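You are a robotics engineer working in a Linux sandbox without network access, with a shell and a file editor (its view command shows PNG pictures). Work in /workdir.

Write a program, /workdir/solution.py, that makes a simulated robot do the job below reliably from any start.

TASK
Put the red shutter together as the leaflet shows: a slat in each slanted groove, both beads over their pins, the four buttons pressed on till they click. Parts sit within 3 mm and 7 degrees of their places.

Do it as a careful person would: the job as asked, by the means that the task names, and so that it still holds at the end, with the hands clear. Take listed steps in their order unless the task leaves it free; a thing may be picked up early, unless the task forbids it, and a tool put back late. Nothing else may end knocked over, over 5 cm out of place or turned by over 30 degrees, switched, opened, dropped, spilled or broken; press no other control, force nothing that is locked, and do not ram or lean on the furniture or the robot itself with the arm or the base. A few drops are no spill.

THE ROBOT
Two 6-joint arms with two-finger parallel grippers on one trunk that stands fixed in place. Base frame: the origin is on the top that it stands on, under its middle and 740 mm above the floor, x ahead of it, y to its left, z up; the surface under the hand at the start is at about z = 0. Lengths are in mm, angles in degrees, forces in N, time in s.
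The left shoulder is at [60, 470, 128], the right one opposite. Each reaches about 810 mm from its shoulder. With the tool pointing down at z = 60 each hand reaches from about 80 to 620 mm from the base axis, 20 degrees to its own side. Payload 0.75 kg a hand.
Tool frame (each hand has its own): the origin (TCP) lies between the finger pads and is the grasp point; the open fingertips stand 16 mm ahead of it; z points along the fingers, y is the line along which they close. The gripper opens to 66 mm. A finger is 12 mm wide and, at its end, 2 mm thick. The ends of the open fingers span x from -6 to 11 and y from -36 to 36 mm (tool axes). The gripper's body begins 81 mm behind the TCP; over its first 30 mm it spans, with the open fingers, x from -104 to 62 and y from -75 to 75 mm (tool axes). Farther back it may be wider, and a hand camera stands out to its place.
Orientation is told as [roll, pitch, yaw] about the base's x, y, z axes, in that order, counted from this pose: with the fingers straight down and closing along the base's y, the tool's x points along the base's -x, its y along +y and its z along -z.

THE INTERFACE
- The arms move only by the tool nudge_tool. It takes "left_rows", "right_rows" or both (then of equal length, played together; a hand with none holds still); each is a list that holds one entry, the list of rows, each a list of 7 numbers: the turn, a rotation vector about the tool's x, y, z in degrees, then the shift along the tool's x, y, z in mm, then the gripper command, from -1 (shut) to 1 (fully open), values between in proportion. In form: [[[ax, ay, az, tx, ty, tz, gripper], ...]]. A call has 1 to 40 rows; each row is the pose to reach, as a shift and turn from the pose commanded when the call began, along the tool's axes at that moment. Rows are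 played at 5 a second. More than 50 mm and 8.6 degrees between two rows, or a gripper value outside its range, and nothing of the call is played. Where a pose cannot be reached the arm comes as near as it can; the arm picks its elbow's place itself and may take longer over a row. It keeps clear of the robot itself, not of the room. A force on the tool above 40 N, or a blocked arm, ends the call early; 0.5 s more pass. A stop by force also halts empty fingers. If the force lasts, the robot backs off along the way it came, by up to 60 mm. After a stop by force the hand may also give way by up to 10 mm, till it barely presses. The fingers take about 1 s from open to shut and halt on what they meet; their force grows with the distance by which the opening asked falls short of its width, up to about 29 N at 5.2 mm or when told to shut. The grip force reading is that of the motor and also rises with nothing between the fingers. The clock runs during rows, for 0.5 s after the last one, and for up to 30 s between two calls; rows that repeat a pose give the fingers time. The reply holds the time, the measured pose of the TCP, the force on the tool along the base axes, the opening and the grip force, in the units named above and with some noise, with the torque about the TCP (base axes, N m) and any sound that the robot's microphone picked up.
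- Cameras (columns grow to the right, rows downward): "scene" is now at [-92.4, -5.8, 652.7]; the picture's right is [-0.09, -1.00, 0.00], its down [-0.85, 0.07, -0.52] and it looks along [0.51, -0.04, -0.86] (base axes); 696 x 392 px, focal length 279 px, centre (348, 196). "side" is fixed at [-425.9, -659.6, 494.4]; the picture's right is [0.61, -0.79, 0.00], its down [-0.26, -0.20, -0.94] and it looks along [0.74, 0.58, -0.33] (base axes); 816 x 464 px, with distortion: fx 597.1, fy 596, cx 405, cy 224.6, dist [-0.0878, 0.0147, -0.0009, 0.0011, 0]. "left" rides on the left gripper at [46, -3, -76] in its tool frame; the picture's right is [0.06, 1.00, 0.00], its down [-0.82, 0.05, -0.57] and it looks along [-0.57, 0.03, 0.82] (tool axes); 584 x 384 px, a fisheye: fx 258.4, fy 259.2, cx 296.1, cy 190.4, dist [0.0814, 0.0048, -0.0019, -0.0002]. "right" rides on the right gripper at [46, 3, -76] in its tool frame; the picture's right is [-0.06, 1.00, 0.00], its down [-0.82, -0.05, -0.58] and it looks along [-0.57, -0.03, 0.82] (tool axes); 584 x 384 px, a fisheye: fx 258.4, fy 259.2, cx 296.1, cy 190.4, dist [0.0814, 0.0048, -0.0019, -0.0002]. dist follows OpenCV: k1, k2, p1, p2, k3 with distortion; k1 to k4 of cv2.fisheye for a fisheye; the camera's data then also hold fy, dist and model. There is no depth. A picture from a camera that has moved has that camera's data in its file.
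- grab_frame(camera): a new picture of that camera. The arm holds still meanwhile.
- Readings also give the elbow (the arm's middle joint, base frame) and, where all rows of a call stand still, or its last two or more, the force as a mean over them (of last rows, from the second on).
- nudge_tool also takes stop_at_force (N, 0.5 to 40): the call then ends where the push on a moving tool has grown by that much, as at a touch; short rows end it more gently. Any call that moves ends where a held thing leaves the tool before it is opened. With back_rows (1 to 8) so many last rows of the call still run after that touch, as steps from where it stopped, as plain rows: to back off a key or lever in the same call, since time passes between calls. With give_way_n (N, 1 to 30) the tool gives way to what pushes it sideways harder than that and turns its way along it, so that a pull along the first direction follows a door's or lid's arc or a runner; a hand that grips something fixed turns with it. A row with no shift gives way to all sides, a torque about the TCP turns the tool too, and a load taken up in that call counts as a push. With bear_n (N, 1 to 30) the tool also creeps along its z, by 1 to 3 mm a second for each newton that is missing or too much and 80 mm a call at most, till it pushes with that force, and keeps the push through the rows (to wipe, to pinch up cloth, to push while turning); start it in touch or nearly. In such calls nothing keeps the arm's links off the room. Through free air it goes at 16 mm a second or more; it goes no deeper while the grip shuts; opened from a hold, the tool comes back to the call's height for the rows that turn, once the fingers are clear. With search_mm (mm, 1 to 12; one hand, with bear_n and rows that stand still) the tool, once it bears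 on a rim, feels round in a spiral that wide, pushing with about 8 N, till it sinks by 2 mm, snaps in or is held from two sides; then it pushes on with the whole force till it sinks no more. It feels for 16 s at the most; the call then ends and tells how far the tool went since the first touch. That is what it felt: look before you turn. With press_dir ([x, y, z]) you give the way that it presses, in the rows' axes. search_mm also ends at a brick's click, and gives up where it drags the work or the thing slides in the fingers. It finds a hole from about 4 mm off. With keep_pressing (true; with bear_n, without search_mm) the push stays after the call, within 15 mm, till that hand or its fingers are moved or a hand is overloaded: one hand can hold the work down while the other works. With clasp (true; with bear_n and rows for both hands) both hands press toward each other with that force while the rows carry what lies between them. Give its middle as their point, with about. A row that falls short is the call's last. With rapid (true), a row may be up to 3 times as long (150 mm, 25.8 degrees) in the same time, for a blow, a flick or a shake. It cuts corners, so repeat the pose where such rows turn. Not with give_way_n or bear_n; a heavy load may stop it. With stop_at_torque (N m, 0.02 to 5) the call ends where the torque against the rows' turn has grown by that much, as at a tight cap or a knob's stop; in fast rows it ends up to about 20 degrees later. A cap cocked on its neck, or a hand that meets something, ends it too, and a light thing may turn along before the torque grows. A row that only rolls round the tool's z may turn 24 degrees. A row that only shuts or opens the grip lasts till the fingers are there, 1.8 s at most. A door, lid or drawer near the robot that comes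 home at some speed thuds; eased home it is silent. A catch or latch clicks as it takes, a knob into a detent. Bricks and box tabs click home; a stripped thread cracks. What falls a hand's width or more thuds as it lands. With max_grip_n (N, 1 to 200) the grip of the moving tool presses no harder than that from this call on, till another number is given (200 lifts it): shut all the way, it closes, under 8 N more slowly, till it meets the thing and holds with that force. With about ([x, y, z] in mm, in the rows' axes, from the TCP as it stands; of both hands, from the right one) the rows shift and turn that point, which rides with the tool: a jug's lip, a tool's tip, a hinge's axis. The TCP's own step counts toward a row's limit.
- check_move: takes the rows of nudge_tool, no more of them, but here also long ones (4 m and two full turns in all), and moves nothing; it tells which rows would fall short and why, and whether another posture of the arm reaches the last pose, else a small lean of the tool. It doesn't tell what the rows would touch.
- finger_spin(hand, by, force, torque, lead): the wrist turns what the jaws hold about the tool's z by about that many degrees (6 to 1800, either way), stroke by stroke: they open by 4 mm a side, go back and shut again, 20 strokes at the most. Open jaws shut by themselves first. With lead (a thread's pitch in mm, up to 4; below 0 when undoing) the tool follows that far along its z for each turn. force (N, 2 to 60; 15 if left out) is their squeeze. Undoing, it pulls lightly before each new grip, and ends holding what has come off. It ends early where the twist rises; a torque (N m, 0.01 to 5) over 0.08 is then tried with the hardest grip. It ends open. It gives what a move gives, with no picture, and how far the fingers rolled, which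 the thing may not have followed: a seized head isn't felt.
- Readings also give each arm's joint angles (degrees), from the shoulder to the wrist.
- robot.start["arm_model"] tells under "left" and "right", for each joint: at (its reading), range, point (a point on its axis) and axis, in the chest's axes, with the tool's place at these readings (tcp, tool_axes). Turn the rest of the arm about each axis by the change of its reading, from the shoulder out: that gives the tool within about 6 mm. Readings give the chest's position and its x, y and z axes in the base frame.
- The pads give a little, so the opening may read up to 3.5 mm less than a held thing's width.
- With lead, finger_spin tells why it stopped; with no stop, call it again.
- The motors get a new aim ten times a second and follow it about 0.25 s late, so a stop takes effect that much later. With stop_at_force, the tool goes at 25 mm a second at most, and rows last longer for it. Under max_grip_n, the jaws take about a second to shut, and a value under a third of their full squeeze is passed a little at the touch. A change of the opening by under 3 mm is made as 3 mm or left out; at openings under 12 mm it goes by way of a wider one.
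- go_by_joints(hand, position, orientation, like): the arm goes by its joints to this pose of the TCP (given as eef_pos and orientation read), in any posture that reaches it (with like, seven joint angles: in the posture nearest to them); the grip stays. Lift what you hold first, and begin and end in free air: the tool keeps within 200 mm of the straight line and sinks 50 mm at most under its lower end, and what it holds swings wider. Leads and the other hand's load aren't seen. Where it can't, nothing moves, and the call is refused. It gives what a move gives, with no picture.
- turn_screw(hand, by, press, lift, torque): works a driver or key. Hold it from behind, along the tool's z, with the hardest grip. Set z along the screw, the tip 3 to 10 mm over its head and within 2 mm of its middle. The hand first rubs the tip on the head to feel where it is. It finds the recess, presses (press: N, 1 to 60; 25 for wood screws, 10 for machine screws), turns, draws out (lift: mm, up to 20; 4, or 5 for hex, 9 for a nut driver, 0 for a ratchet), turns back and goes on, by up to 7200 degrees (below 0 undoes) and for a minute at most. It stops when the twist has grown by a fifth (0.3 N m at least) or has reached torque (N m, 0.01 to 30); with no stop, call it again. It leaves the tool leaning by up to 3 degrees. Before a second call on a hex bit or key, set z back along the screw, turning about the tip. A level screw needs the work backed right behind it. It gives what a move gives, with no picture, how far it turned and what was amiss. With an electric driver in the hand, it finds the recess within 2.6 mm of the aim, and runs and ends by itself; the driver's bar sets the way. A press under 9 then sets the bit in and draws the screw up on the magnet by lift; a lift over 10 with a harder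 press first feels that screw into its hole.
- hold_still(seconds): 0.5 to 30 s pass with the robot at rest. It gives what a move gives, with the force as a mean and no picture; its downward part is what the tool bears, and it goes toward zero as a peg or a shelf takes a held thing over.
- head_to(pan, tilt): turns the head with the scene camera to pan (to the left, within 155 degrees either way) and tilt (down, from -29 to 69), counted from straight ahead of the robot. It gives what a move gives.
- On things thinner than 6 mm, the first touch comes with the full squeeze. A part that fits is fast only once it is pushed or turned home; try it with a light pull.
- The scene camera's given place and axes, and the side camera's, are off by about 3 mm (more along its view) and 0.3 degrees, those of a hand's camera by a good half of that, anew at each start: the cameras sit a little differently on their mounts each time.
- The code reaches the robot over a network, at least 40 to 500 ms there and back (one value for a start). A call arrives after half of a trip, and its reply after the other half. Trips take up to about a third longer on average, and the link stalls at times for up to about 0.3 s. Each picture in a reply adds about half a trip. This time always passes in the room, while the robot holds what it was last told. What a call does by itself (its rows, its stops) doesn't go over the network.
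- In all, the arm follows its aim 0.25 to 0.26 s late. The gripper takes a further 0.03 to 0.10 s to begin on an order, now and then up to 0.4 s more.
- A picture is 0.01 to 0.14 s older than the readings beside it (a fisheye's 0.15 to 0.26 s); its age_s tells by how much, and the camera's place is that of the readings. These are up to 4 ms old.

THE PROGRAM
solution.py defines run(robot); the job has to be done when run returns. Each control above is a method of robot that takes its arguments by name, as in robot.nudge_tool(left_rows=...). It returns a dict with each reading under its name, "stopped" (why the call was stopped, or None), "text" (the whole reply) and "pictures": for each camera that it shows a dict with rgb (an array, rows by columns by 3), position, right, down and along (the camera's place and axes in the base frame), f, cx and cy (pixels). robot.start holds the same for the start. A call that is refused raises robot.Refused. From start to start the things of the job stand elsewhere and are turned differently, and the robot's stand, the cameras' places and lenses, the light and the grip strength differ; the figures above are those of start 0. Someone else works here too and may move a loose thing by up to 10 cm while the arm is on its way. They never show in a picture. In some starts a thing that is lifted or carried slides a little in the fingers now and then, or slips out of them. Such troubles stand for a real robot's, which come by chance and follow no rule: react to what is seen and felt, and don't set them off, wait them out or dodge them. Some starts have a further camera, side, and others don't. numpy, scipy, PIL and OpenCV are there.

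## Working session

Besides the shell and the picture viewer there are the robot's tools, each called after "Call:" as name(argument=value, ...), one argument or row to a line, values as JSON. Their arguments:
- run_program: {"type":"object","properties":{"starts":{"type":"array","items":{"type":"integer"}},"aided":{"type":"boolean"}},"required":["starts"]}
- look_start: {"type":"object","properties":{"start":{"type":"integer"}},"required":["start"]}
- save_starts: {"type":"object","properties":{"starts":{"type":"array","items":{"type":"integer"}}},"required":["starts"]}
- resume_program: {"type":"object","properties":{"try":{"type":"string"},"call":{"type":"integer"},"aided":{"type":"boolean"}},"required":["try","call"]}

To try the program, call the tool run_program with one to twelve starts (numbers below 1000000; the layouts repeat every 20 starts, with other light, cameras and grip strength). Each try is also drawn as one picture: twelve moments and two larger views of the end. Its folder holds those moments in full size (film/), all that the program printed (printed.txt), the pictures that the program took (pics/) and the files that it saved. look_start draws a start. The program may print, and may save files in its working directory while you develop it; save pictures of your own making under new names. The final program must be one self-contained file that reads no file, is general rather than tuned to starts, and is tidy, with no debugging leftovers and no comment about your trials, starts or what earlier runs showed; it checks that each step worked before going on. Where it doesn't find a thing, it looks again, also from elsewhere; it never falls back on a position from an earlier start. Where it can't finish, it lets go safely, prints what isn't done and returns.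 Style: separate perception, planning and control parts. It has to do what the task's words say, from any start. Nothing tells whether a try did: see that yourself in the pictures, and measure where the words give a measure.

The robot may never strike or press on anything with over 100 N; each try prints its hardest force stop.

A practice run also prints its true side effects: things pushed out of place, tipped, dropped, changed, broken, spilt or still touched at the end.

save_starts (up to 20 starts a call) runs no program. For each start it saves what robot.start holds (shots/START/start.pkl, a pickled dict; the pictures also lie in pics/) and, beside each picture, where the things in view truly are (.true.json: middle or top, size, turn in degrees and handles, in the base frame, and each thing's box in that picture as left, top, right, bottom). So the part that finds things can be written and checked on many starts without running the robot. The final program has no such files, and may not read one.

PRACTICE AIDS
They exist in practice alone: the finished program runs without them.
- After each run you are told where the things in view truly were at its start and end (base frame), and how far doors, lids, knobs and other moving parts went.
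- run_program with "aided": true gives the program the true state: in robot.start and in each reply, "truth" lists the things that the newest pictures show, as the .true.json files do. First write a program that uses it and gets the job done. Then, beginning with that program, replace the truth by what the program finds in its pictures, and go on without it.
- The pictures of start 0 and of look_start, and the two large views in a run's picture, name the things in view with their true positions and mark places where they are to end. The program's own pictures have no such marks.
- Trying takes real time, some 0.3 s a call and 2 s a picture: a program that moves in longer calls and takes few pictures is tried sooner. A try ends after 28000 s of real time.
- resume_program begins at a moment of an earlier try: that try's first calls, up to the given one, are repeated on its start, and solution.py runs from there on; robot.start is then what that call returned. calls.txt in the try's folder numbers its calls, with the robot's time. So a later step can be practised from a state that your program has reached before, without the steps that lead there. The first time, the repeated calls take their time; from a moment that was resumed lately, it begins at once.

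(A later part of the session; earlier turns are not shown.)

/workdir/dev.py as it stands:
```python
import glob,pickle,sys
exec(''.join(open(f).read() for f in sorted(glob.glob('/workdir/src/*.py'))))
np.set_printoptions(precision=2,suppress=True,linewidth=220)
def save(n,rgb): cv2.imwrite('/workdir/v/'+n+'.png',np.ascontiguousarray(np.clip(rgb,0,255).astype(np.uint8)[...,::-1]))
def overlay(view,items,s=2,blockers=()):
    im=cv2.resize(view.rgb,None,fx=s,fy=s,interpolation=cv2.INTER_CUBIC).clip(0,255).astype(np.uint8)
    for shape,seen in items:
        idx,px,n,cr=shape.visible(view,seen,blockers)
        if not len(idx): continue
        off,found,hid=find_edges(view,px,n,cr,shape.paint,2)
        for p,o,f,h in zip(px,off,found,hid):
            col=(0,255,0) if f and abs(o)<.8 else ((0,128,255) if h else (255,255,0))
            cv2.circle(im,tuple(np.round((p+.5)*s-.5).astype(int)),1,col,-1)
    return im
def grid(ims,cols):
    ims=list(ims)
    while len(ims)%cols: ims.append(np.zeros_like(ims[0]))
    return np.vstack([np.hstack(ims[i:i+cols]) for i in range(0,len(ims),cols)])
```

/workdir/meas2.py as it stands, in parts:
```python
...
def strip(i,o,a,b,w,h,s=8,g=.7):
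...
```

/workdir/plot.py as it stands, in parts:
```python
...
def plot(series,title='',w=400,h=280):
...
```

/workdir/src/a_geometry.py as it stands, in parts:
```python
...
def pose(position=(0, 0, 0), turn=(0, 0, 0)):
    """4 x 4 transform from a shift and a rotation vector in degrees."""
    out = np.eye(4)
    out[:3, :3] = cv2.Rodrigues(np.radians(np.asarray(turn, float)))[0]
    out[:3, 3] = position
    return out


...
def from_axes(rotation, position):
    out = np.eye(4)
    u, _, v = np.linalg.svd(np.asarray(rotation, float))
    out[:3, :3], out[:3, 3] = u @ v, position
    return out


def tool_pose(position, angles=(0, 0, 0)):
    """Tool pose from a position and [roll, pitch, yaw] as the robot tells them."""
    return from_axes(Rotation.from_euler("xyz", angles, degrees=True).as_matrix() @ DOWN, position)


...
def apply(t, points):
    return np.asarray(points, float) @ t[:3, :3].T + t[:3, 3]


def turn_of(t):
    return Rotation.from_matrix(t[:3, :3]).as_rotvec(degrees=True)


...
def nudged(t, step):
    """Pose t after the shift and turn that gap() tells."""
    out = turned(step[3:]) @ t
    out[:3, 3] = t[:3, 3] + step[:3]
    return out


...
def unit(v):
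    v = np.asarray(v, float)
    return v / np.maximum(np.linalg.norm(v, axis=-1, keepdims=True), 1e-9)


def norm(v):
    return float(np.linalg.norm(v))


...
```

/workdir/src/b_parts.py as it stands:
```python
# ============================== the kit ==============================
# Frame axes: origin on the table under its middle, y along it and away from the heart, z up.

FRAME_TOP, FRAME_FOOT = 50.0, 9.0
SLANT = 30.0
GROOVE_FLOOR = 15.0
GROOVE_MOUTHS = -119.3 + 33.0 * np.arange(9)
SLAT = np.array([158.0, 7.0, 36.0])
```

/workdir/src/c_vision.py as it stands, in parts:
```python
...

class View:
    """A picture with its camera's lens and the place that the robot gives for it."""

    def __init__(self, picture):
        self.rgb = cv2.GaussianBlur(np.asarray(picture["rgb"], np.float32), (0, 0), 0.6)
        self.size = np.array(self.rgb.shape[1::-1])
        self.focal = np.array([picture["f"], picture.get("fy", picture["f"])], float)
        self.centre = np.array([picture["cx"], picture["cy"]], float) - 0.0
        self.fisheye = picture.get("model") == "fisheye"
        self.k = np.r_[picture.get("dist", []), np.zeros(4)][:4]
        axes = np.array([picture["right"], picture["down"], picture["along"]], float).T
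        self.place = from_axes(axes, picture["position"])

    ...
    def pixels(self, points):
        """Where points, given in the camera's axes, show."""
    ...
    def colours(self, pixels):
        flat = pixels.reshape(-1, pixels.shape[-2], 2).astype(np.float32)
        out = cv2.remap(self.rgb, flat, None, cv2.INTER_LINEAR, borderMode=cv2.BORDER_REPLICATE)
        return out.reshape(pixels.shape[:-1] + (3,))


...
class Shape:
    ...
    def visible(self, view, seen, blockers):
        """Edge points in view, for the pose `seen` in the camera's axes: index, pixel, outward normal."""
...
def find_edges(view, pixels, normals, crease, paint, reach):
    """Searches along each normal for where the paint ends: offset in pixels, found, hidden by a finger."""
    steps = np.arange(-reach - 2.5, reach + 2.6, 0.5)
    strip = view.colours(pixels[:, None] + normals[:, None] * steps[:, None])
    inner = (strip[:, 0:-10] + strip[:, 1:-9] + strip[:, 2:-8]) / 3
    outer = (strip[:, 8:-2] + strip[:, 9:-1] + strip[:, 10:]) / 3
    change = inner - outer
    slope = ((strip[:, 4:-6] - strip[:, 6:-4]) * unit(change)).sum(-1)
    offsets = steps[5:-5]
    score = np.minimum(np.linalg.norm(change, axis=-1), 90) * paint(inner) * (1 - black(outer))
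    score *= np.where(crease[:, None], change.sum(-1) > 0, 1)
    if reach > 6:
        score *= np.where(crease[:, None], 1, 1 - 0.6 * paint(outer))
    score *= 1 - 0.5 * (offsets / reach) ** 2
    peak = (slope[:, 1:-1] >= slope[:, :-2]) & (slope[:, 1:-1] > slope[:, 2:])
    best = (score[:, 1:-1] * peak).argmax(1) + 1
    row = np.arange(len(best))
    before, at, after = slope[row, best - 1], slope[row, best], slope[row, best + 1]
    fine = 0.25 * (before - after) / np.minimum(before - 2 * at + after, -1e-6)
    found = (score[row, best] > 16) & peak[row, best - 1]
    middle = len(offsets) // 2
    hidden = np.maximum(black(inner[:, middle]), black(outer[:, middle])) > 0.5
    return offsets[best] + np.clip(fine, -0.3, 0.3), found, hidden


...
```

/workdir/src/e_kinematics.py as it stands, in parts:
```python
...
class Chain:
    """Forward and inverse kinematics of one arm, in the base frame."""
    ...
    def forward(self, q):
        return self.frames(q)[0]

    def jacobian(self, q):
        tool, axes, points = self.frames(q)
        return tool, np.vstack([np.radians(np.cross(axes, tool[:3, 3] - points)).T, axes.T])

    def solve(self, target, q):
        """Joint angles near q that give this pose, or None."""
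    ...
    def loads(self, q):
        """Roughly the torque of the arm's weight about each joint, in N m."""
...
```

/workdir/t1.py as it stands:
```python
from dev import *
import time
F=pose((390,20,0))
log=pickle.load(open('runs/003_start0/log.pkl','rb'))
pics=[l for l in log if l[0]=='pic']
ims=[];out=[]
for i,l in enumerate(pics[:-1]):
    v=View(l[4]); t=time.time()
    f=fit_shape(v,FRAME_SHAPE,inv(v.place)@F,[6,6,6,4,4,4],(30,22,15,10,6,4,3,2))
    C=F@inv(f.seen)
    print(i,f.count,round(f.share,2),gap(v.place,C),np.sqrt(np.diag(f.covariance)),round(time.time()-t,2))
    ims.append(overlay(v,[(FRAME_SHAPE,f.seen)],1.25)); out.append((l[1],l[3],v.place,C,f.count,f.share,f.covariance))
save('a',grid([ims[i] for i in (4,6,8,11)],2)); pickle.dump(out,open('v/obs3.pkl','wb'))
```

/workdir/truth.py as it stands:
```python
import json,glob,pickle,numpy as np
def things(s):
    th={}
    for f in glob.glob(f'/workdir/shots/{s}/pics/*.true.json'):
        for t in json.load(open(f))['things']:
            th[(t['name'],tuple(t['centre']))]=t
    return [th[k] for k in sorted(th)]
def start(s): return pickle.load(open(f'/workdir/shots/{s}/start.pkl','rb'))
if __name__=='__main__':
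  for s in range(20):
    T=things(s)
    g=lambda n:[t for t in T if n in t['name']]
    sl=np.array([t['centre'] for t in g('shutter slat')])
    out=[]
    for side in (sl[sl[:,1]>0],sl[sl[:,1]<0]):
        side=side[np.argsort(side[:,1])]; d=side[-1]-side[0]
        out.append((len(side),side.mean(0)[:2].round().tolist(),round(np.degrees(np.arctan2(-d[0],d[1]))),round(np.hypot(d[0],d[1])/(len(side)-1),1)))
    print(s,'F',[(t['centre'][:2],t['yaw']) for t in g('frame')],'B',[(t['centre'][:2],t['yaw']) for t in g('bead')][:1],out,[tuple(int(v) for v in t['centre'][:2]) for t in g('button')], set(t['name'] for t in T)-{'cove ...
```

```bash
cd /workdir; cat > t4.py <<'E'
from dev import *
import truth
from scipy.optimize import least_squares
st=truth.start(0); F=pose((390,20,0))
pics=[l for l in pickle.load(open('runs/003_start0/log.pkl','rb')) if l[0]=='pic']
obs=pickle.load(open('v/obs3.pkl','rb'))
S=FRAME_SHAPE; P=S.points
top=P[:,2]>40; ax=abs(P[:,0]); alongy=abs(S.along[:,1])>.9
G={'footz':(~top)[:,None]*Z,'topz':top[:,None]*Z,'xi':((abs(ax-70)<.01)&alongy)[:,None]*X*np.sign(P[:,:1]),'xg':((abs(ax-80)<.01)&alongy)[:,None]*X*np.sign(P[:,:1]),
 'mlo':(S.second[:,2]>.5)[:,None]*Y,'mhi':((S.second[:,1]<-.9)&(ax>70)&(abs(P[:,1])<170))[:,None]*Y,'pitch':((~alongy)&(ax>70)&(abs(P[:,1])<170))[:,None]*Y*P[:,1:2]/100,'y0':(abs(P[:,1]+135)<.01)[:,None]*Y,'y1':(abs(P[:,1]-180)<.01)[:,None]*Y,'xo':(abs(ax-100)<.01)[:,None]*X*np.sign(P[:,:1])}
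GG=np.array(list(G.values())); ng=len(G)
D=[];CH={};MT={}
for side in ('right','left'):
    CH[side]=Chain(st['arm_model'][side],pose((0,0,128))); MT[side]=inv(tool_pose(st[side+'_eef_pos'],st[side+'_orientation']))@View(st['pictures'][side]).place
for l,o in zip(pics,obs):
    if o[5]<.75: continue
    v=View(l[4]); side=o[0]; seen=inv(o[3])@F
    idx,px,n,cr=S.visible(v,seen,()); off,fd,hid=find_edges(v,px,n,cr,red,2)
    q=CH[side].solve(o[2]@inv(MT[side]),np.array(o[1][side+'_joint angles'])[JOINTS])
    mk=(px+n*off[:,None])[fd]; lum=(v.colours((mk-2*n[fd])[None])[0]-v.colours((mk+2*n[fd])[None])[0])@[.3,.6,.1]
    D.append((side,v,q,CH[side].loads(q),idx[fd],mk,n[fd],np.tanh(lum/40)))
def res(z,free=False):
    g=z[:ng]; e=z[ng:ng+5]; PP=P+np.tensordot(g,GG,1); r=[]
    for k,(side,v,q,l,idx,mk,n,lum) in enumerate(D):
        x=z[ng+5:ng+23] if side=='right' else z[ng+23:ng+41]
        C=CH[side].forward(q+x[:6]+x[6:12]*l)@MT[side]@pose(x[12:15],x[15:18])
        w=z[ng+41+6*k:ng+47+6*k]; C=C@pose(w[:3],w[3:])
        px=(v.pixels(apply(inv(C)@F,PP[idx]))-v.centre)*(1+e[4]/100)+v.centre+e[2:4]
        r.append(((px-mk)*n).sum(1)+e[0]+e[1]*lum)
    return np.r_[np.concatenate(r),.3*z[:ng+5]/2,.3*z[ng+5:ng+41]/np.tile(np.r_[[2]*6,[1,.5,.5,2,2,2],[2]*3,[.3]*3],2),.3*z[ng+41:]/np.tile([.1]*3+[.03]*3,len(D))]
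z=np.zeros(ng+41+6*len(D))
for it,sc in enumerate((20,5,1,.4,.3,.3)):
    r=res(z); J=np.stack([(res(z+1e-3*d)-r)/1e-3 for d in np.eye(len(z))],1); w=1/(1+(r/sc)**2); w[-len(z):]=1
    H=J.T@(J*w[:,None]); z-=np.linalg.solve(H,J.T@(r*w))
r=res(z); sd=np.sqrt(np.diag(np.linalg.inv(H)))*.3
print(np.median(abs(r))); print({k:(round(a,2),round(b,2)) for k,a,b in zip(list(G)+['grow','lum','cx','cy','f%'],z.tolist(),sd.tolist())}); print(z[ng+5:ng+41].reshape(6,6)); print(z[ng+41:].reshape(-1,6).std(0))
E
time python3 t4.py
```

```text
0.16040529304075013
{'footz': (1.95, 0.27), 'topz': (3.49, 0.26), 'xi': (0.24, 0.02), 'xg': (0.14, 0.02), 'mlo': (-0.06, 0.03), 'mhi': (0.04, 0.03), 'pitch': (0.09, 0.02), 'y0': (-0.45, 0.03), 'y1': (0.43, 0.03), 'xo': (-0.33, 0.02), 'grow': (0.01, 0.01), 'lum': (0.17, 0.01), 'cx': (-1.29, 0.14), 'cy': (-1.23, 0.13), 'f%': (-0.04, 0.03)}
[[-1.11 -0.55  0.19  3.33  0.14 -1.47]
 [ 0.    0.02  0.01 -0.08 -0.18  0.  ]
 [ 0.93  0.18 -3.03  0.2  -0.15 -0.17]
 [-0.94  0.94 -1.9   0.84  2.29 -1.34]
 [ 0.   -0.06  0.27 -0.24 -1.68  0.  ]
 [-0.66  2.7  -3.43 -0.11 -0.26 -0.13]]
[0.19 0.13 0.11 0.04 0.05 0.03]
real	0m9.719s
user	0m10.310s
sys	0m0.208s
```

```bash
cd /workdir; cat > t5.py <<'E'
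from dev import *
import truth, plot as P
st=truth.start(0); ims=[]
for run,side in (('004','right'),('003','left')):
    log=[l for l in pickle.load(open(f'runs/{run}_start0/log.pkl','rb')) if l[0]=='pic' and l[1]==side]
    ch=Chain(st['arm_model'][side],pose((0,0,128))); A=[];B=[];Ld=[]
    for l in log:
        r=l[3]; q=np.array(r[side+'_joint angles'])[JOINTS]; q=ch.solve(tool_pose(r[side+'_eef_pos'],r[side+'_orientation']),q)
        qa=ch.solve(l[2],q); J=ch.jacobian(q)[1]
        tau=np.degrees(J[:3].T@r[side+'_mean force'])/1000+J[3:].T@r[side+'_ft_torque']
        A.append(qa-q);B.append(tau);Ld.append(ch.loads(q))
    A,B,Ld=map(np.array,(A,B,Ld))
    for j in range(6):
        M=np.c_[B[:,j],np.ones(len(A))] if run=='004' else np.c_[B[:,j],np.ones(len(A)),Ld[:,j]]
        c=np.linalg.lstsq(M,A[:,j],rcond=None)[0]; print(side,j,c,(A[:,j]-M@c).std().round(3),B[:,j].min().round(2),B[:,j].max().round(2),Ld[:,j].mean().round(2))
        if run=='004': ims.append(P.plot([(B[:,j],A[:,j])],f'{j}'))
P.out(ims,3)
E
python3 t5.py
python3 - <<'E'
s=open('/workdir/src/b_parts.py').read().replace('50.0, 9.0','51.0, 9.0'); open('/workdir/src/b_parts.py','w').write(s)
s=open('/workdir/src/c_vision.py').read().replace('float) - 0.0','float) - 0.5')
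s=s.replace('''        self.rgb = cv2.GaussianBlur(np.asarray(picture["rgb"], np.float32), (0, 0), 0.6)''','''        self.rgb = cv2.GaussianBlur(np.asarray(picture["rgb"], np.float32) ** GAMMA, (0, 0), 0.6) ** (1 / GAMMA)''')
s=s.replace("class View:","GAMMA = 2.2\n\n\nclass View:")
s=s.replace("slope = ((strip[:, 4:-6] - strip[:, 6:-4]) * unit(change)).sum(-1)","light = strip ** GAMMA\n    slope = ((light[:, 4:-6] - light[:, 6:-4]) * unit(change)).sum(-1)")
open('/workdir/src/c_vision.py','w').write(s)
E
python3 t1.py >/dev/null; python3 t4.py
```

```text
right 0 [-0.13  0.03] 0.085 -0.74 0.75 0.0
right 1 [-0.38 -0.76] 0.225 -1.22 1.46 6.4
right 2 [-0.06 -0.4 ] 0.142 -1.89 2.53 3.61
right 3 [-0.46  0.11] 0.139 -0.29 0.25 -0.29
right 4 [-0.11 -0.03] 0.173 -1.26 1.29 0.22
right 5 [-1.83 -0.1 ] 0.189 -0.11 0.07 0.0
left 0 [-0.28  0.08  0.  ] 0.139 -0.15 0.92 0.0
left 1 [-0.07 -0.06 -0.04] 0.484 -1.22 0.92 6.12
left 2 [-0.14  2.42 -0.61] 0.359 -2.46 2.83 3.43
left 3 [-0.59 -0.02 -0.64] 0.166 -0.17 0.06 0.02
left 4 [-0.1  -0.33 -2.02] 0.411 -1.99 1.96 -0.01
left 5 [-4.39  0.01  0.  ] 0.196 -0.04 0.03 0.0
0.14292464548303802
{'footz': (0.71, 0.28), 'topz': (1.66, 0.27), 'xi': (0.32, 0.02), 'xg': (0.25, 0.02), 'mlo': (-0.1, 0.03), 'mhi': (0.05, 0.03), 'pitch': (0.1, 0.02), 'y0': (-0.7, 0.03), 'y1': (0.47, 0.03), 'xo': (-0.35, 0.02), 'grow': (0.08, 0.01), 'lum': (-0.18, 0.01), 'cx': (-0.88, 0.14), 'cy': (-0.76, 0.13), 'f%': (-0.05, 0.03)}
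[[-1.11 -0.54  0.1   3.33  0.11 -1.45]
 [ 0.    0.01  0.05 -0.04 -0.18  0.  ]
 [ 0.85 -0.12 -2.63  0.21 -0.16 -0.17]
 [-0.96  1.03 -1.85  0.86  2.29 -1.37]
 [ 0.   -0.07  0.25 -0.13 -1.63  0.  ]
 [-0.71  2.32 -3.1  -0.13 -0.26 -0.13]]
[0.19 0.12 0.11 0.04 0.05 0.03]
```

```bash
cd /workdir; sed -i 's/^GAMMA = 2.2/GAMMA = 1.5/' src/c_vision.py; python3 t1.py >/dev/null; python3 t4.py | head -2
cat > src/g_arm.py <<'E'
# ============================== control ==============================

SLACK = np.array([0.28, 1.1, 0.36, 0.16, 0.24, 0.24])    # how far an aim goes back before its joint follows


class Arm:
    """One arm: keeps track of its aim and brings it to poses, as its motors read them."""

    def __init__(self, link, side):
        self.link, self.side = link, side
        start = link.reading
        chest = from_axes(np.array(start["chest axes"]).T, start["chest position"])
        self.chain = Chain(start["arm_model"][side], chest)
        self.aim = self.read()
        self.opening = self.width()
        self.way = np.zeros(6)

    def value(self, name):
        return self.link.reading[f"{self.side}_{name}"]

    def read(self):
        return tool_pose(self.value("eef_pos"), self.value("orientation"))

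    def width(self):
        return self.value("width")

    def joints(self):
        rough = np.array(self.value("joint angles"))[JOINTS]
        exact = self.chain.solve(self.read(), rough)
        return rough if exact is None or np.abs(exact - rough).max() > 1 else exact

    def play(self, poses, **options):
        """Plays these aims, one a row."""
        back, grip = inv(self.aim), float(np.clip(self.opening / 33 - 1, -1, 1))
        rows = [[*turn_of(back @ p).tolist(), *(back @ p)[:3, 3].tolist(), grip] for p in poses]
        reply = self.link.call("nudge_tool", **{f"{self.side}_rows": [rows]}, **options)
        self.aim = poses[-1]
        return reply

    def between(self, a, b, speed):
        step = gap(a, b)
        count = int(np.ceil(max(norm(step[:3]) / speed, norm(step[3:]) / 7, 1)))
        return [nudged(a, step * i / count) for i in range(1, count + 1)]

    def move(self, *targets, speed=35):
        poses = []
        for target in targets:
            poses += self.between(poses[-1] if poses else self.aim, target, speed)
        last = self.chain.solve(poses[-2] if len(poses) > 1 else self.aim, self.joints())
        for i in range(0, len(poses), 40):
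            self.play(poses[i:i + 40])
        self.way = np.sign(self.chain.solve(self.aim, self.joints()) - last)

    def settle(self, target, within=0.25, tries=8):
        for n in range(tries):
            q, error = self.joints(), gap(self.read(), target)
            self.link.note('settle', n, error, self.chain.solve(self.aim, q) - q, self.way.copy())
            if norm(error[:3]) < within and norm(error[3:]) < 0.6 * within:
                return n
            jacobian = self.chain.jacobian(q)[1]
            change = np.linalg.solve(jacobian, error)
            effect = np.linalg.norm(jacobian * change * np.array([1, 1, 1, 1.7, 1.7, 1.7])[:, None], axis=0)
            change[effect < 0.3 * within] = 0
            turns = change * self.way < 0
            self.way = np.where(change == 0, self.way, np.sign(change))
            aim = self.chain.solve(self.aim, q) + change + turns * self.way * SLACK * 0.8
            eased = aim - np.array([0, 0.45 * self.way[1], 0, 0, 0, 0])
            self.play([self.chain.forward(a) for a in (eased, eased, aim)])
            self.link.note('step', change, self.joints() - q, turns)
        return -1


class Link:
    def __init__(self, robot):
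        self.robot, self.reading, self.log = robot, dict(robot.start), []

    def note(self, *a):
        self.log.append(a)

    def call(self, name, **arguments):
        reply = getattr(self.robot, name)(**arguments)
        self.reading.update(reply)
        return reply

E
cat > exp3.py <<'E'
import pickle
def run(robot):
    np.set_printoptions(precision=2,suppress=True,linewidth=200)
    link=Link(robot); L=Arm(link,'left'); R=Arm(link,'right'); rng=np.random.default_rng(0)
    L.move(tool_pose([300,420,260])); R.move(tool_pose([350,-300,230]))
    for p,a in (([350,-70,130],(30,0,0)),([380,-330,100],(0,0,10))):
        T=tool_pose(p,a); R.move(T); print(R.settle(T),gap(R.read(),T))
        for k in range(10):
            T=nudged(T,rng.normal(size=6)*[1,1,1,.2,.2,.2]*(1 if k%2 else 3)); print(R.settle(T),gap(R.read(),T))
    pickle.dump(link.log,open('log.pkl','wb'))
E
cat src/*.py exp3.py > solution.py
```

```text
0.14959930650118372
{'footz': (1.45, 0.27), 'topz': (2.17, 0.26), 'xi': (0.27, 0.02), 'xg': (0.18, 0.02), 'mlo': (-0.08, 0.03), 'mhi': (0.05, 0.03), 'pitch': (0.1, 0.02), 'y0': (-0.56, 0.03), 'y1': (0.46, 0.03), 'xo': (-0.35, 0.02), 'grow': (0.03, 0.01), 'lum': (-0.0, 0.01), 'cx': (-0.89, 0.14), 'cy': (-0.85, 0.12), 'f%': (-0.03, 0.03)}
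```

Call:
run_program(
  starts=[0],
)

```text
start 0: the program ran to its end; ended at 283 s after 180 calls; force stops 0; side effects: none; picture: runs/005_start0/film.png
truly, at the start (base frame, mm): shutter slat middle [424.0, 436.0, 24.0], turned -90.0 degrees; shutter slat middle [417.0, 403.0, 24.0], turned -90.0 degrees; shutter slat middle [409.0, 370.0, 24.0], turned -90.0 degrees; shutter slat middle [402.0, 337.0, 24.0], turned -90.0 degrees; shutter slat middle [394.0, 303.0, 24.0], turned -90.0 degrees; shutter slat middle [385.0, -241.0, 24.0], turned -90.0 degrees; shutter slat middle [397.0, -273.0, 24.0], turned -90.0 degrees; shutter slat middle [409.0, -304.0, 24.0], turned -90.0 degrees; shutter slat middle [421.0, -336.0, 24.0], turned -90.0 degrees; cover bead middle [194.0, 43.0, 17.0], turned -90.0 degrees; cover bead middle [243.0, 43.0, 17.0], turned -90.0 degrees; wooden button middle [138.0, 19.0, 8.0], turned -72.0 degrees; wooden button middle [197.0, 277.0, 8.0], turned 110.0 degrees; wooden button middle [83.0, -58.0, 8.0], turned -146.0 degrees; wooden button middle [138.0, -336.0, 8.0], turned -172.0 degrees; slat comb middle [403.0, -288.0, 9.0], turned -69.0 degrees
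truly, at the end (base frame, mm): shutter slat middle [424.0, 436.0, 24.0], turned -90.0 degrees; shutter slat middle [417.0, 403.0, 24.0], turned -90.0 degrees; shutter slat middle [409.0, 370.0, 24.0], turned -90.0 degrees; shutter slat middle [402.0, 337.0, 24.0], turned -90.0 degrees; shutter slat middle [394.0, 303.0, 24.0], turned -90.0 degrees; shutter slat middle [385.0, -241.0, 24.0], turned -90.0 degrees; shutter slat middle [397.0, -273.0, 24.0], turned -90.0 degrees; shutter slat middle [409.0, -304.0, 24.0], turned -90.0 degrees; shutter slat middle [421.0, -336.0, 24.0], turned -90.0 degrees; cover bead middle [194.0, 43.0, 17.0], turned -90.0 degrees; cover bead middle [243.0, 43.0, 17.0], turned -90.0 degrees; wooden button middle [138.0, 19.0, 8.0], turned -72.0 degrees; wooden button middle [197.0, 277.0, 8.0], turned 110.0 degrees; wooden button middle [83.0, -58.0, 8.0], turned -146.0 degrees; wooden button middle [138.0, -336.0, 8.0], turned -172.0 degrees; slat comb middle [403.0, -288.0, 9.0], turned -69.0 degrees
-1 [-0.5  0.2 -0.5 -0.1  0.   0.1]
-1 [-0.52  1.4   1.62  0.26 -0.12  0.22]
-1 [-0.52  0.15  0.32  0.01 -0.15  0.23]
-1 [ 0.51  0.39 -0.12  0.17 -0.17 -0.16]
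-1 [ 1.42  0.74  0.15  0.14 -0.4  -0.19]
-1 [-0.37  0.52  0.02 -0.01  0.02 -0.25]
-1 [ 0.62  0.31 -0.64  0.1  -0.13 -0.18]
-1 [ 1.36  0.22  2.41  0.29 -0.4  -0.19]
-1 [ 0.7   0.6   0.88  0.13 -0.1  -0.3 ]
-1 [ 0.11 -0.15  0.15 -0.19 -0.1  -0.09]
-1 [ 0.02 -1.06  0.58 -0.07  0.17 -0.33]
-1 [ 0.1   0.4  -0.1   0.2   0.03  0.1 ]
-1 [-0.41 -0.31  0.42 -0.07  0.03  0.04]
-1 [ 0.97  0.51  0.15  0.07 -0.36 -0.02]
-1 [-0.41 -0.14  0.02 -0.17  0.15 -0.36]
-1 [ 0.44 -0.04 -0.09 -0.07 -0.08  0.12]
-1 [-0.1  -0.35 -0.55 -0.4  -0.04  0.22]
-1 [-0.79 -0.57 -0.38  0.1   0.34 -0.16]
-1 [-0.1  -0.63 -0.01  0.04  0.3   0.03]
-1 [ 0.03  0.09 -0.03 -0.08 -0.02 -0.04]
-1 [-1.32 -0.35  0.02 -0.03  0.04  0.08]
-1 [-0.42  0.6  -1.56 -0.18  0.14 -0.09]
```

```bash
cd /workdir; python3 -c "
import pickle,numpy as np
np.set_printoptions(precision=2,suppress=True,linewidth=200,formatter={'float':'{:5.2f}'.format})
log=pickle.load(open('runs/005_start0/log.pkl','rb'))
for a,b in list(zip(log[0::2],log[1::2]))[0:32]: print(a[1],'off',a[3],'want',b[1],'got',b[2],''.join('T' if t else '.' for t in b[3]))
"
```

```text
0 off [ 0.05  0.55 -0.72  1.43 -0.43 -0.47] want [ 0.05  0.54 -0.72  1.43 -0.43 -0.47] got [ 0.00  0.74 -0.97  1.82 -0.64 -0.43] ......
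1 off [ 0.09  0.35 -0.47  1.04 -0.23 -0.51] want [ 0.05 -0.20  0.25 -0.39  0.20  0.00] got [ 0.11  0.05 -0.01 -0.63  0.29  0.17] .TTTT.
2 off [ 0.03 -0.79  0.08  1.15 -0.12 -0.68] want [-0.07 -0.25  0.26  0.24 -0.09 -0.21] got [-0.01 -0.03  0.25  0.27 -0.34 -0.39] T..TT.
3 off [-0.25 -1.01  0.08  1.25 -0.07 -0.50] want [-0.06 -0.22  0.00 -0.03  0.25  0.18] got [-0.02 -0.03  0.03  0.04  0.23  0.42] ...TTT
4 off [-0.30 -1.20  0.05  1.05  0.15 -0.54] want [-0.04 -0.19 -0.02 -0.07  0.02 -0.24] got [-0.10 -0.08 -0.06 -0.05  0.13 -0.72] ..T..T
5 off [-0.24 -1.32 -0.20  1.04  0.04 -0.25] want [ 0.06 -0.11  0.04  0.00 -0.11  0.48] got [ 0.07 -0.05  0.05  0.01 -0.17  1.03] T.T.TT
6 off [-0.03 -1.38  0.08  1.02 -0.09 -0.61] want [-0.02 -0.06 -0.01 -0.03  0.06 -0.55] got [ 0.00 -0.10 -0.00 -0.00  0.13 -0.86] T.T.TT
7 off [-0.27 -1.34 -0.22  0.99  0.04 -0.50] want [-0.02  0.03 -0.01 -0.03 -0.07  0.30] got [-0.10 -0.01 -0.01  0.06 -0.09  0.28] .T..TT
0 off [-0.19 -0.42 -0.22  0.91 -0.13 -0.29] want [ 0.05 -0.17 -0.05 -0.22  0.10 -0.18] got [ 0.02 -0.01 -0.04 -0.20  0.39 -0.41] TT..TT
1 off [ 0.06 -1.46 -0.22  0.89 -0.23 -0.26] want [ 0.03 -0.16  0.00  0.00 -0.29  0.22] got [ 0.17 -0.29  0.02 -0.17 -0.59  0.67] ....TT
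2 off [-0.08 -1.32 -0.24  1.07 -0.12 -0.51] want [-0.14  0.13 -0.03  0.16  0.30 -0.45] got [-0.18 -0.05 -0.02  0.29  0.07 -0.41] TT.TTT
3 off [-0.27 -0.26 -0.25  1.06  0.30 -0.74] want [ 0.04  0.18  0.00 -0.13  0.23  0.00] got [-0.04  0.04 -0.01 -0.15  0.52 -0.19] T..T..
4 off [ 0.04 -0.12 -0.24  0.95  0.01 -0.55] want [ 0.08  0.15  0.00  0.00 -0.30  0.15] got [ 0.20 -0.00 -0.07 -0.15 -0.46  0.18] ....TT
5 off [-0.08  0.03 -0.17  1.10 -0.02 -0.38] want [-0.12  0.15  0.07  0.17  0.17  0.00] got [-0.12  0.01  0.18  0.59  0.10 -0.20] T.TTT.
6 off [-0.31  0.17  0.01  0.81  0.25 -0.19] want [ 0.00  0.14 -0.10 -0.42  0.07  0.17] got [-0.11  0.03  0.03 -0.43  0.13  0.11] ..TT..
7 off [-0.21  0.27 -0.41  0.70  0.19 -0.12] want [ 0.10  0.10 -0.13  0.00 -0.06  0.07] got [-0.01  0.16  0.02 -0.16 -0.06  0.26] T...T.
0 off [ 0.13  0.21 -0.56  0.86 -0.00 -0.31] want [ 0.18  0.29 -0.61 -0.23  0.12  0.09] got [ 0.17  0.12 -0.72 -0.27  0.28  0.20] ....T.
1 off [ 0.14  0.39 -0.45  0.90  0.03 -0.42] want [ 0.01  0.18  0.11  0.04 -0.16 -0.11] got [ 0.09  0.13  0.12  0.07 -0.62 -0.34] ..TTTT
2 off [ 0.06  0.43 -0.18  1.00  0.30 -0.38] want [-0.08  0.05 -0.02 -0.03  0.46  0.24] got [ 0.00  0.28  0.01  0.05  0.78  0.59] T.TTTT
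3 off [-0.24  0.19 -0.49  0.79  0.18 -0.54] want [-0.08 -0.24 -0.03 -0.08 -0.31 -0.35] got [-0.02 -0.00  0.08 -0.21 -0.54 -0.43] .T..TT
4 off [-0.30 -0.92 -0.60  0.92  0.22 -0.65] want [-0.06 -0.24 -0.11  0.13  0.23  0.07] got [-0.07  0.05 -0.63 -0.03  0.91  0.13] ...TTT
5 off [-0.28 -1.21 -0.07  1.21 -0.27 -0.52] want [ 0.02 -0.29  0.53  0.16 -0.68 -0.05] got [ 0.06 -0.09  0.41  0.42 -1.02 -0.12] T.T.TT
6 off [-0.09 -1.40  0.34  0.96 -0.13 -0.64] want [-0.04 -0.19  0.12 -0.25  0.33  0.07] got [-0.18 -0.04  0.15 -0.22  0.51  0.01] T..TTT
7 off [-0.18 -1.55  0.30  0.81 -0.12 -0.40] want [ 0.14 -0.15 -0.03 -0.02 -0.17  0.05] got [ 0.07 -0.08 -0.08  0.01 -0.15  0.24] T.T.T.
0 off [ 0.11 -1.63  0.06  0.78 -0.33 -0.58] want [ 0.95 -0.83  1.77 -0.74 -1.33  0.69] got [ 0.97 -1.14  1.83 -0.80 -1.48  0.50] ..T...
1 off [ 0.09 -1.32  0.29  0.84 -0.17 -0.39] want [ 0.00  0.33 -0.09  0.04  0.17  0.24] got [ 0.08 -0.01  0.04 -0.04  0.10  0.27] .TTTT.
2 off [ 0.01 -0.11 -0.12  1.06  0.08 -0.42] want [-0.08  0.33 -0.13  0.09  0.06  0.00] got [ 0.01  0.02 -0.07  0.02  0.08 -0.07] T.....
3 off [-0.31  0.21 -0.18  1.13  0.06 -0.35] want [-0.10  0.31 -0.06  0.07 -0.02  0.00] got [-0.10  0.29 -0.04  0.10 -0.04  0.18] ....T.
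4 off [-0.30  0.23 -0.19  1.10 -0.12 -0.53] want [ 0.00  0.02 -0.01 -0.03  0.00 -0.14] got [ 0.02  0.05  0.01 -0.18 -0.28 -0.04] ...T.T
5 off [-0.32  0.19 -0.22  1.12  0.16 -0.82] want [-0.02 -0.03 -0.02  0.15  0.30 -0.10] got [-0.00 -0.02 -0.03  0.40  0.87 -0.56] .T.TT.
6 off [-0.34 -0.70 -0.21  1.00 -0.22 -0.37] want [-0.02 -0.02  0.00 -0.24 -0.57  0.45] got [-0.05 -0.02  0.01 -0.33 -0.90  0.57] ...TTT
7 off [-0.30 -0.71 -0.22  0.96 -0.09 -0.30] want [ 0.04  0.00  0.00  0.08  0.32 -0.12] got [ 0.02  0.02 -0.12  0.03  0.70 -0.13] T..TTT
```

```bash
cd /workdir; cat > exp4.py <<'E'
import pickle
def run(robot):
    np.set_printoptions(precision=2,suppress=True,linewidth=200,formatter={'float':'{:5.2f}'.format})
    link=Link(robot); L=Arm(link,'left'); R=Arm(link,'right'); rng=np.random.default_rng(0)
    L.move(tool_pose([300,420,260])); R.move(tool_pose([350,-300,230]))
    T=tool_pose([350,-70,130],(30,0,0)); link.call('go_by_joints',hand='right',position=[350,-70,130],orientation=[30,0,0]); R.aim=T
    def show(s):
        q=R.joints(); print(s,gap(R.aim,R.read()),R.chain.solve(R.aim,q)-q,link.reading['clock'])
    for k in range(4): R.play([T]); show('same')
    up=lambda d:T@pose((0,0,-d))
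    for k in range(4): R.play([up(20),up(20),up(20),up(10),T]); show('fast')
    for k in range(4): R.play([up(20),up(20),up(20)]+[up(d) for d in (16,12,8,6,4,3,2,1,0)]); show('slow')
    for k in range(3): link.call('hold_still',seconds=1); show('hold')
    for k in range(1,16): R.play([up(-.4*k)]); show('z.4')
    for k in range(1,20): R.play([up(-6)@pose((.4*k,0,0))]); show('x.4')
    for k in range(8):
        S=pose((.3*k,0,0)); R.play([S@t for t in [up(20),up(20),up(20)]+[up(d) for d in (16,12,8,4,0)]]); show('again+.3x')
    link.call('go_by_joints',hand='right',position=[350,-70,130],orientation=[30,0,0]); R.aim=T; show('gbj')
    for k in range(1,12):
        link.call('go_by_joints',hand='right',position=[350+.4*k,-70,130],orientation=[30,0,0]); R.aim=pose((.4*k,0,0))@T; show('gbj.4')
E
cat src/*.py exp4.py > solution.py
```

```text
(no output)
```

Call:
run_program(
  starts=[0],
)

```text
start 0: the program ran to its end; ended at 110 s after 72 calls; force stops 0; side effects: none; picture: runs/006_start0/film.png
truly, at the start (base frame, mm): shutter slat middle [424.0, 436.0, 24.0], turned -90.0 degrees; shutter slat middle [417.0, 403.0, 24.0], turned -90.0 degrees; shutter slat middle [409.0, 370.0, 24.0], turned -90.0 degrees; shutter slat middle [402.0, 337.0, 24.0], turned -90.0 degrees; shutter slat middle [394.0, 303.0, 24.0], turned -90.0 degrees; shutter slat middle [385.0, -241.0, 24.0], turned -90.0 degrees; shutter slat middle [397.0, -273.0, 24.0], turned -90.0 degrees; shutter slat middle [409.0, -304.0, 24.0], turned -90.0 degrees; shutter slat middle [421.0, -336.0, 24.0], turned -90.0 degrees; cover bead middle [194.0, 43.0, 17.0], turned -90.0 degrees; cover bead middle [243.0, 43.0, 17.0], turned -90.0 degrees; wooden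 button middle [138.0, 19.0, 8.0], turned -72.0 degrees; wooden button middle [197.0, 277.0, 8.0], turned 110.0 degrees; wooden button middle [83.0, -58.0, 8.0], turned -146.0 degrees; wooden button middle [138.0, -336.0, 8.0], turned -172.0 degrees; slat comb middle [403.0, -288.0, 9.0], turned -69.0 degrees
truly, at the end (base frame, mm): shutter slat middle [424.0, 436.0, 24.0], turned -90.0 degrees; shutter slat middle [417.0, 403.0, 24.0], turned -90.0 degrees; shutter slat middle [409.0, 370.0, 24.0], turned -90.0 degrees; shutter slat middle [402.0, 337.0, 24.0], turned -90.0 degrees; shutter slat middle [394.0, 303.0, 24.0], turned -90.0 degrees; shutter slat middle [385.0, -241.0, 24.0], turned -90.0 degrees; shutter slat middle [397.0, -273.0, 24.0], turned -90.0 degrees; shutter slat middle [409.0, -304.0, 24.0], turned -90.0 degrees; shutter slat middle [421.0, -336.0, 24.0], turned -90.0 degrees; cover bead middle [194.0, 43.0, 17.0], turned -90.0 degrees; cover bead middle [243.0, 43.0, 17.0], turned -90.0 degrees; wooden button middle [138.0, 19.0, 8.0], turned -72.0 degrees; wooden button middle [197.0, 277.0, 8.0], turned 110.0 degrees; wooden button middle [83.0, -58.0, 8.0], turned -146.0 degrees; wooden button middle [138.0, -336.0, 8.0], turned -172.0 degrees; red shutter frame middle [390.0, 20.0, 40.0], turned -90.0 degrees
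5 -0.81 -0.30  0.15  0.00  0.12] 67.0
x.4 [-0.60 -1.60 -8.90 -0.90  0.70  0.01] [ 0.05 -0.83 -0.28  0.12 -0.03 -0.01] 68.2
x.4 [-0.30 -1.70 -9.00 -0.90  0.70  0.01] [ 0.09 -0.86 -0.25  0.11 -0.04  0.04] 69.3
x.4 [-0.20 -1.80 -9.40 -0.90  0.70  0.01] [ 0.11 -0.88 -0.29  0.07  0.01  0.10] 70.5
x.4 [ 0.00 -1.80 -9.70 -0.90  0.70  0.01] [ 0.13 -0.93 -0.29  0.05  0.04  0.15] 71.6
x.4 [ 0.30 -1.90 -9.80 -0.90  0.70  0.01] [ 0.17 -0.96 -0.27  0.03  0.03  0.19] 72.7
x.4 [ 0.60 -2.00 -9.90 -1.00  0.80  0.01] [ 0.21 -1.05 -0.11  0.09 -0.17  0.13] 73.9
x.4 [ 0.70 -2.30 -10.20 -1.00  0.80  0.01] [ 0.25 -1.05 -0.18  0.05 -0.13  0.21] 75.0
x.4 [ 0.90 -2.40 -10.30 -1.00  0.80  0.01] [ 0.28 -1.07 -0.18  0.04 -0.13  0.25] 76.2
again+.3x [-1.10 -3.90 -6.40 -0.90  0.70 -0.19] [ 0.18 -0.25 -0.62  0.24 -0.21 -0.21] 78.7
again+.3x [-0.60 -4.10 -4.40 -0.70  0.50 -0.20] [ 0.25 -0.02 -0.62  0.21 -0.19 -0.12] 81.3
again+.3x [-0.30 -4.40 -5.50 -0.80  0.60 -0.20] [ 0.31 -0.16 -0.60  0.19 -0.23 -0.06] 83.8
again+.3x [-1.20 -3.90 -6.60 -0.90  0.70 -0.09] [ 0.19 -0.27 -0.63  0.20 -0.23 -0.08] 86.4
again+.3x [-1.00 -3.70 -6.10 -0.80  0.60 -0.20] [ 0.17 -0.20 -0.67  0.20 -0.08 -0.15] 88.9
again+.3x [-1.40 -4.00 -6.20 -0.90  0.70 -0.09] [ 0.18 -0.21 -0.64  0.22 -0.27 -0.12] 91.5
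again+.3x [-0.40 -4.80 -6.00 -0.90  0.70 -0.19] [ 0.34 -0.19 -0.62  0.22 -0.33 -0.08] 94.0
again+.3x [-0.70 -4.50 -5.90 -0.90  0.70 -0.19] [ 0.28 -0.19 -0.61  0.24 -0.32 -0.15] 96.5
gbj [ 0.70 -2.70 -5.80 -0.70  0.50 -0.10] [ 0.26 -0.47 -0.23  0.15 -0.18  0.04] 97.7
gbj.4 [ 0.10 -2.60 -6.00 -0.70  0.50  0.00] [ 0.20 -0.45 -0.31  0.12 -0.15  0.12] 98.8
gbj.4 [-0.40 -2.60 -6.10 -0.70  0.50  0.00] [ 0.16 -0.39 -0.42  0.12 -0.09  0.10] 100.0
gbj.4 [-0.80 -2.60 -6.30 -0.70  0.50  0.00] [ 0.12 -0.35 -0.51  0.11 -0.02  0.09] 101.1
gbj.4 [-1.20 -2.60 -6.30 -0.70  0.50  0.00] [ 0.08 -0.30 -0.58  0.11  0.02  0.06] 102.2
gbj.4 [-1.50 -2.20 -6.40 -0.70  0.50  0.00] [ 0.01 -0.32 -0.57  0.13  0.06 -0.01] 103.4
gbj.4 [-1.90 -2.10 -6.40 -0.70  0.50  0.00] [-0.04 -0.29 -0.63  0.14  0.09 -0.05] 104.5
gbj.4 [-2.20 -2.10 -6.30 -0.70  0.50  0.00] [-0.07 -0.24 -0.67  0.15  0.11 -0.08] 105.6
gbj.4 [-2.50 -2.00 -6.30 -0.70  0.50  0.00] [-0.11 -0.22 -0.71  0.16  0.13 -0.12] 106.8
gbj.4 [-3.10 -2.10 -7.60 -0.80  0.60  0.00] [-0.16 -0.28 -0.85  0.15  0.21 -0.14] 107.9
gbj.4 [-3.30 -2.00 -7.50 -0.80  0.60  0.00] [-0.18 -0.26 -0.85  0.17  0.21 -0.17] 109.0
gbj.4 [-3.60 -1.90 -7.50 -0.80  0.60  0.00] [-0.22 -0.24 -0.89  0.18  0.23 -0.21] 110.2
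```

```bash
cd /workdir; head -48 runs/006_start0/printed.txt
```

```text
same [-0.70 -2.20 -4.80 -0.60  0.50 -0.10] [ 0.10 -0.27 -0.36  0.12 -0.12 -0.10] 6.8
same [-0.80 -2.20 -5.00 -0.70  0.50 -0.10] [ 0.06 -0.30 -0.33  0.24 -0.17 -0.21] 7.9
same [-0.80 -2.30 -5.20 -0.70  0.50 -0.10] [ 0.07 -0.30 -0.37  0.22 -0.13 -0.18] 9.1
same [-0.60 -2.20 -5.50 -0.70  0.50 -0.10] [ 0.08 -0.36 -0.35  0.21 -0.11 -0.15] 10.2
fast [ 0.20 -3.10 -4.40 -0.60  0.40 -0.20] [ 0.23 -0.18 -0.41  0.18 -0.10 -0.08] 12.2
fast [ 0.50 -3.40 -5.30 -0.60  0.50 -0.20] [ 0.32 -0.28 -0.46  0.05 -0.08  0.08] 14.1
fast [ 0.00 -3.20 -5.40 -0.70  0.50 -0.10] [ 0.24 -0.30 -0.41  0.15 -0.16  0.02] 16.0
fast [-0.60 -2.60 -4.40 -0.60  0.40  0.00] [ 0.14 -0.19 -0.40  0.15 -0.14  0.03] 18.0
slow [ 0.30 -3.60 -5.00 -0.70  0.50 -0.20] [ 0.29 -0.24 -0.42  0.19 -0.19 -0.06] 21.4
slow [-0.40 -3.70 -5.80 -0.80  0.60 -0.20] [ 0.23 -0.25 -0.52  0.21 -0.19 -0.13] 24.7
slow [-0.40 -3.10 -4.90 -0.60  0.50 -0.20] [ 0.20 -0.18 -0.52  0.10 -0.06 -0.07] 28.0
slow [-0.70 -3.60 -5.20 -0.80  0.60 -0.20] [ 0.19 -0.19 -0.50  0.26 -0.25 -0.23] 31.4
hold [-0.70 -3.40 -5.20 -0.80  0.60 -0.20] [ 0.17 -0.22 -0.46  0.27 -0.26 -0.26] 33.3
hold [-0.70 -3.30 -5.30 -0.80  0.60 -0.20] [ 0.16 -0.24 -0.45  0.27 -0.24 -0.26] 35.2
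hold [-0.60 -3.10 -5.40 -0.80  0.60 -0.20] [ 0.15 -0.28 -0.40  0.27 -0.24 -0.27] 37.2
z.4 [-0.60 -3.10 -5.45 -0.80  0.60 -0.20] [ 0.15 -0.28 -0.41  0.27 -0.23 -0.27] 38.3
z.4 [-0.30 -2.90 -4.91 -0.70  0.50 -0.20] [ 0.16 -0.25 -0.39  0.24 -0.16 -0.21] 39.5
z.4 [-0.40 -3.10 -4.66 -0.70  0.50 -0.20] [ 0.17 -0.19 -0.42  0.24 -0.19 -0.22] 40.6
z.4 [-0.40 -3.20 -4.51 -0.70  0.50 -0.20] [ 0.18 -0.17 -0.42  0.25 -0.21 -0.22] 41.8
z.4 [-0.40 -3.40 -4.27 -0.70  0.60 -0.20] [ 0.23 -0.17 -0.38  0.19 -0.34 -0.20] 42.9
z.4 [-0.90 -3.40 -4.72 -0.70  0.60 -0.20] [ 0.18 -0.14 -0.51  0.17 -0.23 -0.19] 44.0
z.4 [-0.20 -3.00 -4.08 -0.60  0.40 -0.20] [ 0.18 -0.13 -0.43  0.21 -0.11 -0.16] 45.2
z.4 [-0.30 -3.20 -4.03 -0.60  0.40 -0.20] [ 0.19 -0.09 -0.48  0.21 -0.10 -0.14] 46.3
z.4 [-0.50 -3.30 -4.18 -0.60  0.50 -0.20] [ 0.21 -0.10 -0.50  0.13 -0.16 -0.12] 47.5
z.4 [-0.50 -3.50 -4.04 -0.60  0.50 -0.20] [ 0.23 -0.06 -0.52  0.13 -0.18 -0.10] 48.6
z.4 [-0.60 -3.60 -4.59 -0.70  0.50 -0.10] [ 0.21 -0.12 -0.50  0.19 -0.23 -0.05] 49.8
z.4 [-0.70 -3.70 -5.34 -0.80  0.60 -0.10] [ 0.22 -0.22 -0.49  0.21 -0.29 -0.09] 50.9
z.4 [-0.40 -3.60 -5.50 -0.80  0.60 -0.20] [ 0.22 -0.25 -0.46  0.24 -0.24 -0.18] 52.0
z.4 [-0.30 -3.70 -5.45 -0.80  0.60 -0.20] [ 0.24 -0.25 -0.46  0.23 -0.25 -0.17] 53.2
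z.4 [-0.30 -3.80 -5.20 -0.80  0.60 -0.20] [ 0.25 -0.22 -0.45  0.24 -0.29 -0.18] 54.3
x.4 [ 0.10 -3.70 -5.30 -0.80  0.60 -0.20] [ 0.28 -0.29 -0.37  0.24 -0.31 -0.15] 55.5
x.4 [ 0.30 -3.40 -5.40 -0.80  0.60 -0.10] [ 0.29 -0.38 -0.26  0.21 -0.38 -0.05] 56.7
x.4 [-0.50 -2.30 -5.10 -0.70  0.50  0.00] [ 0.12 -0.36 -0.26  0.19 -0.24 -0.05] 57.9
x.4 [ 0.00 -2.20 -5.20 -0.70  0.50  0.00] [ 0.16 -0.44 -0.16  0.18 -0.27 -0.02] 59.0
x.4 [ 0.40 -2.30 -6.10 -0.70  0.50  0.00] [ 0.21 -0.54 -0.20  0.12 -0.17  0.11] 60.2
x.4 [ 0.80 -2.40 -6.60 -0.70  0.50 -0.10] [ 0.24 -0.58 -0.23  0.11 -0.07  0.08] 61.4
x.4 [-0.30 -2.50 -7.60 -0.80  0.60  0.00] [ 0.16 -0.59 -0.39  0.09 -0.06  0.12] 62.5
x.4 [-0.10 -2.50 -7.80 -0.80  0.60  0.00] [ 0.18 -0.63 -0.37  0.07 -0.05  0.16] 63.6
x.4 [-0.30 -2.10 -7.70 -0.80  0.60  0.10] [ 0.14 -0.67 -0.29  0.07 -0.11  0.20] 64.8
x.4 [-0.20 -2.10 -8.20 -0.80  0.60  0.00] [ 0.13 -0.70 -0.36  0.07  0.02  0.14] 65.9
x.4 [ 0.20 -2.20 -8.90 -0.90  0.60  0.00] [ 0.15 -0.81 -0.30  0.15  0.00  0.12] 67.0
x.4 [-0.60 -1.60 -8.90 -0.90  0.70  0.01] [ 0.05 -0.83 -0.28  0.12 -0.03 -0.01] 68.2
x.4 [-0.30 -1.70 -9.00 -0.90  0.70  0.01] [ 0.09 -0.86 -0.25  0.11 -0.04  0.04] 69.3
x.4 [-0.20 -1.80 -9.40 -0.90  0.70  0.01] [ 0.11 -0.88 -0.29  0.07  0.01  0.10] 70.5
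x.4 [ 0.00 -1.80 -9.70 -0.90  0.70  0.01] [ 0.13 -0.93 -0.29  0.05  0.04  0.15] 71.6
x.4 [ 0.30 -1.90 -9.80 -0.90  0.70  0.01] [ 0.17 -0.96 -0.27  0.03  0.03  0.19] 72.7
x.4 [ 0.60 -2.00 -9.90 -1.00  0.80  0.01] [ 0.21 -1.05 -0.11  0.09 -0.17  0.13] 73.9
x.4 [ 0.70 -2.30 -10.20 -1.00  0.80  0.01] [ 0.25 -1.05 -0.18  0.05 -0.13  0.21] 75.0
```

```bash
cd /workdir
cat > exp5.py <<'E'
import pickle
def run(robot):
    link=Link(robot); L=Arm(link,'left'); R=Arm(link,'right'); rng=np.random.default_rng(0); log=[]
    L.move(tool_pose([300,420,260])); R.move(tool_pose([350,-300,230]))
    for A,p,a in ((R,[340,-70,130],[30,0,0]),(L,[330,330,130],[0,0,0])):
        link.call('go_by_joints',hand=A.side,position=p,orientation=a); A.aim=tool_pose(p,a)
        q0=A.joints(); aim=A.chain.solve(A.aim,q0); a0=aim.copy()
        for j,amp in enumerate((.5,1.4,.9,.9,.9,.9)):
            for k in range(40):
                q=A.joints(); before=A.read(); J=A.chain.jacobian(q)[1]
                u=rng.uniform(-amp,amp)-0.15*(q[j]-q0[j])+[0,-.9,-.35,0,0,0][j]
                aim[j]=q[j]+u; T=A.chain.forward(aim); A.play([T]); mid=A.read(); A.play([T])
                log.append((A.side,j,u,J,gap(before,mid),gap(before,A.read()),A.joints()-q,aim-A.joints()))
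            aim[j]=A.joints()[j]+[0,-.9,-.35,0,0,0][j]
    pickle.dump(log,open('log.pkl','wb'))
E
cat src/*.py exp5.py > solution.py
```

```text
(no output)
```

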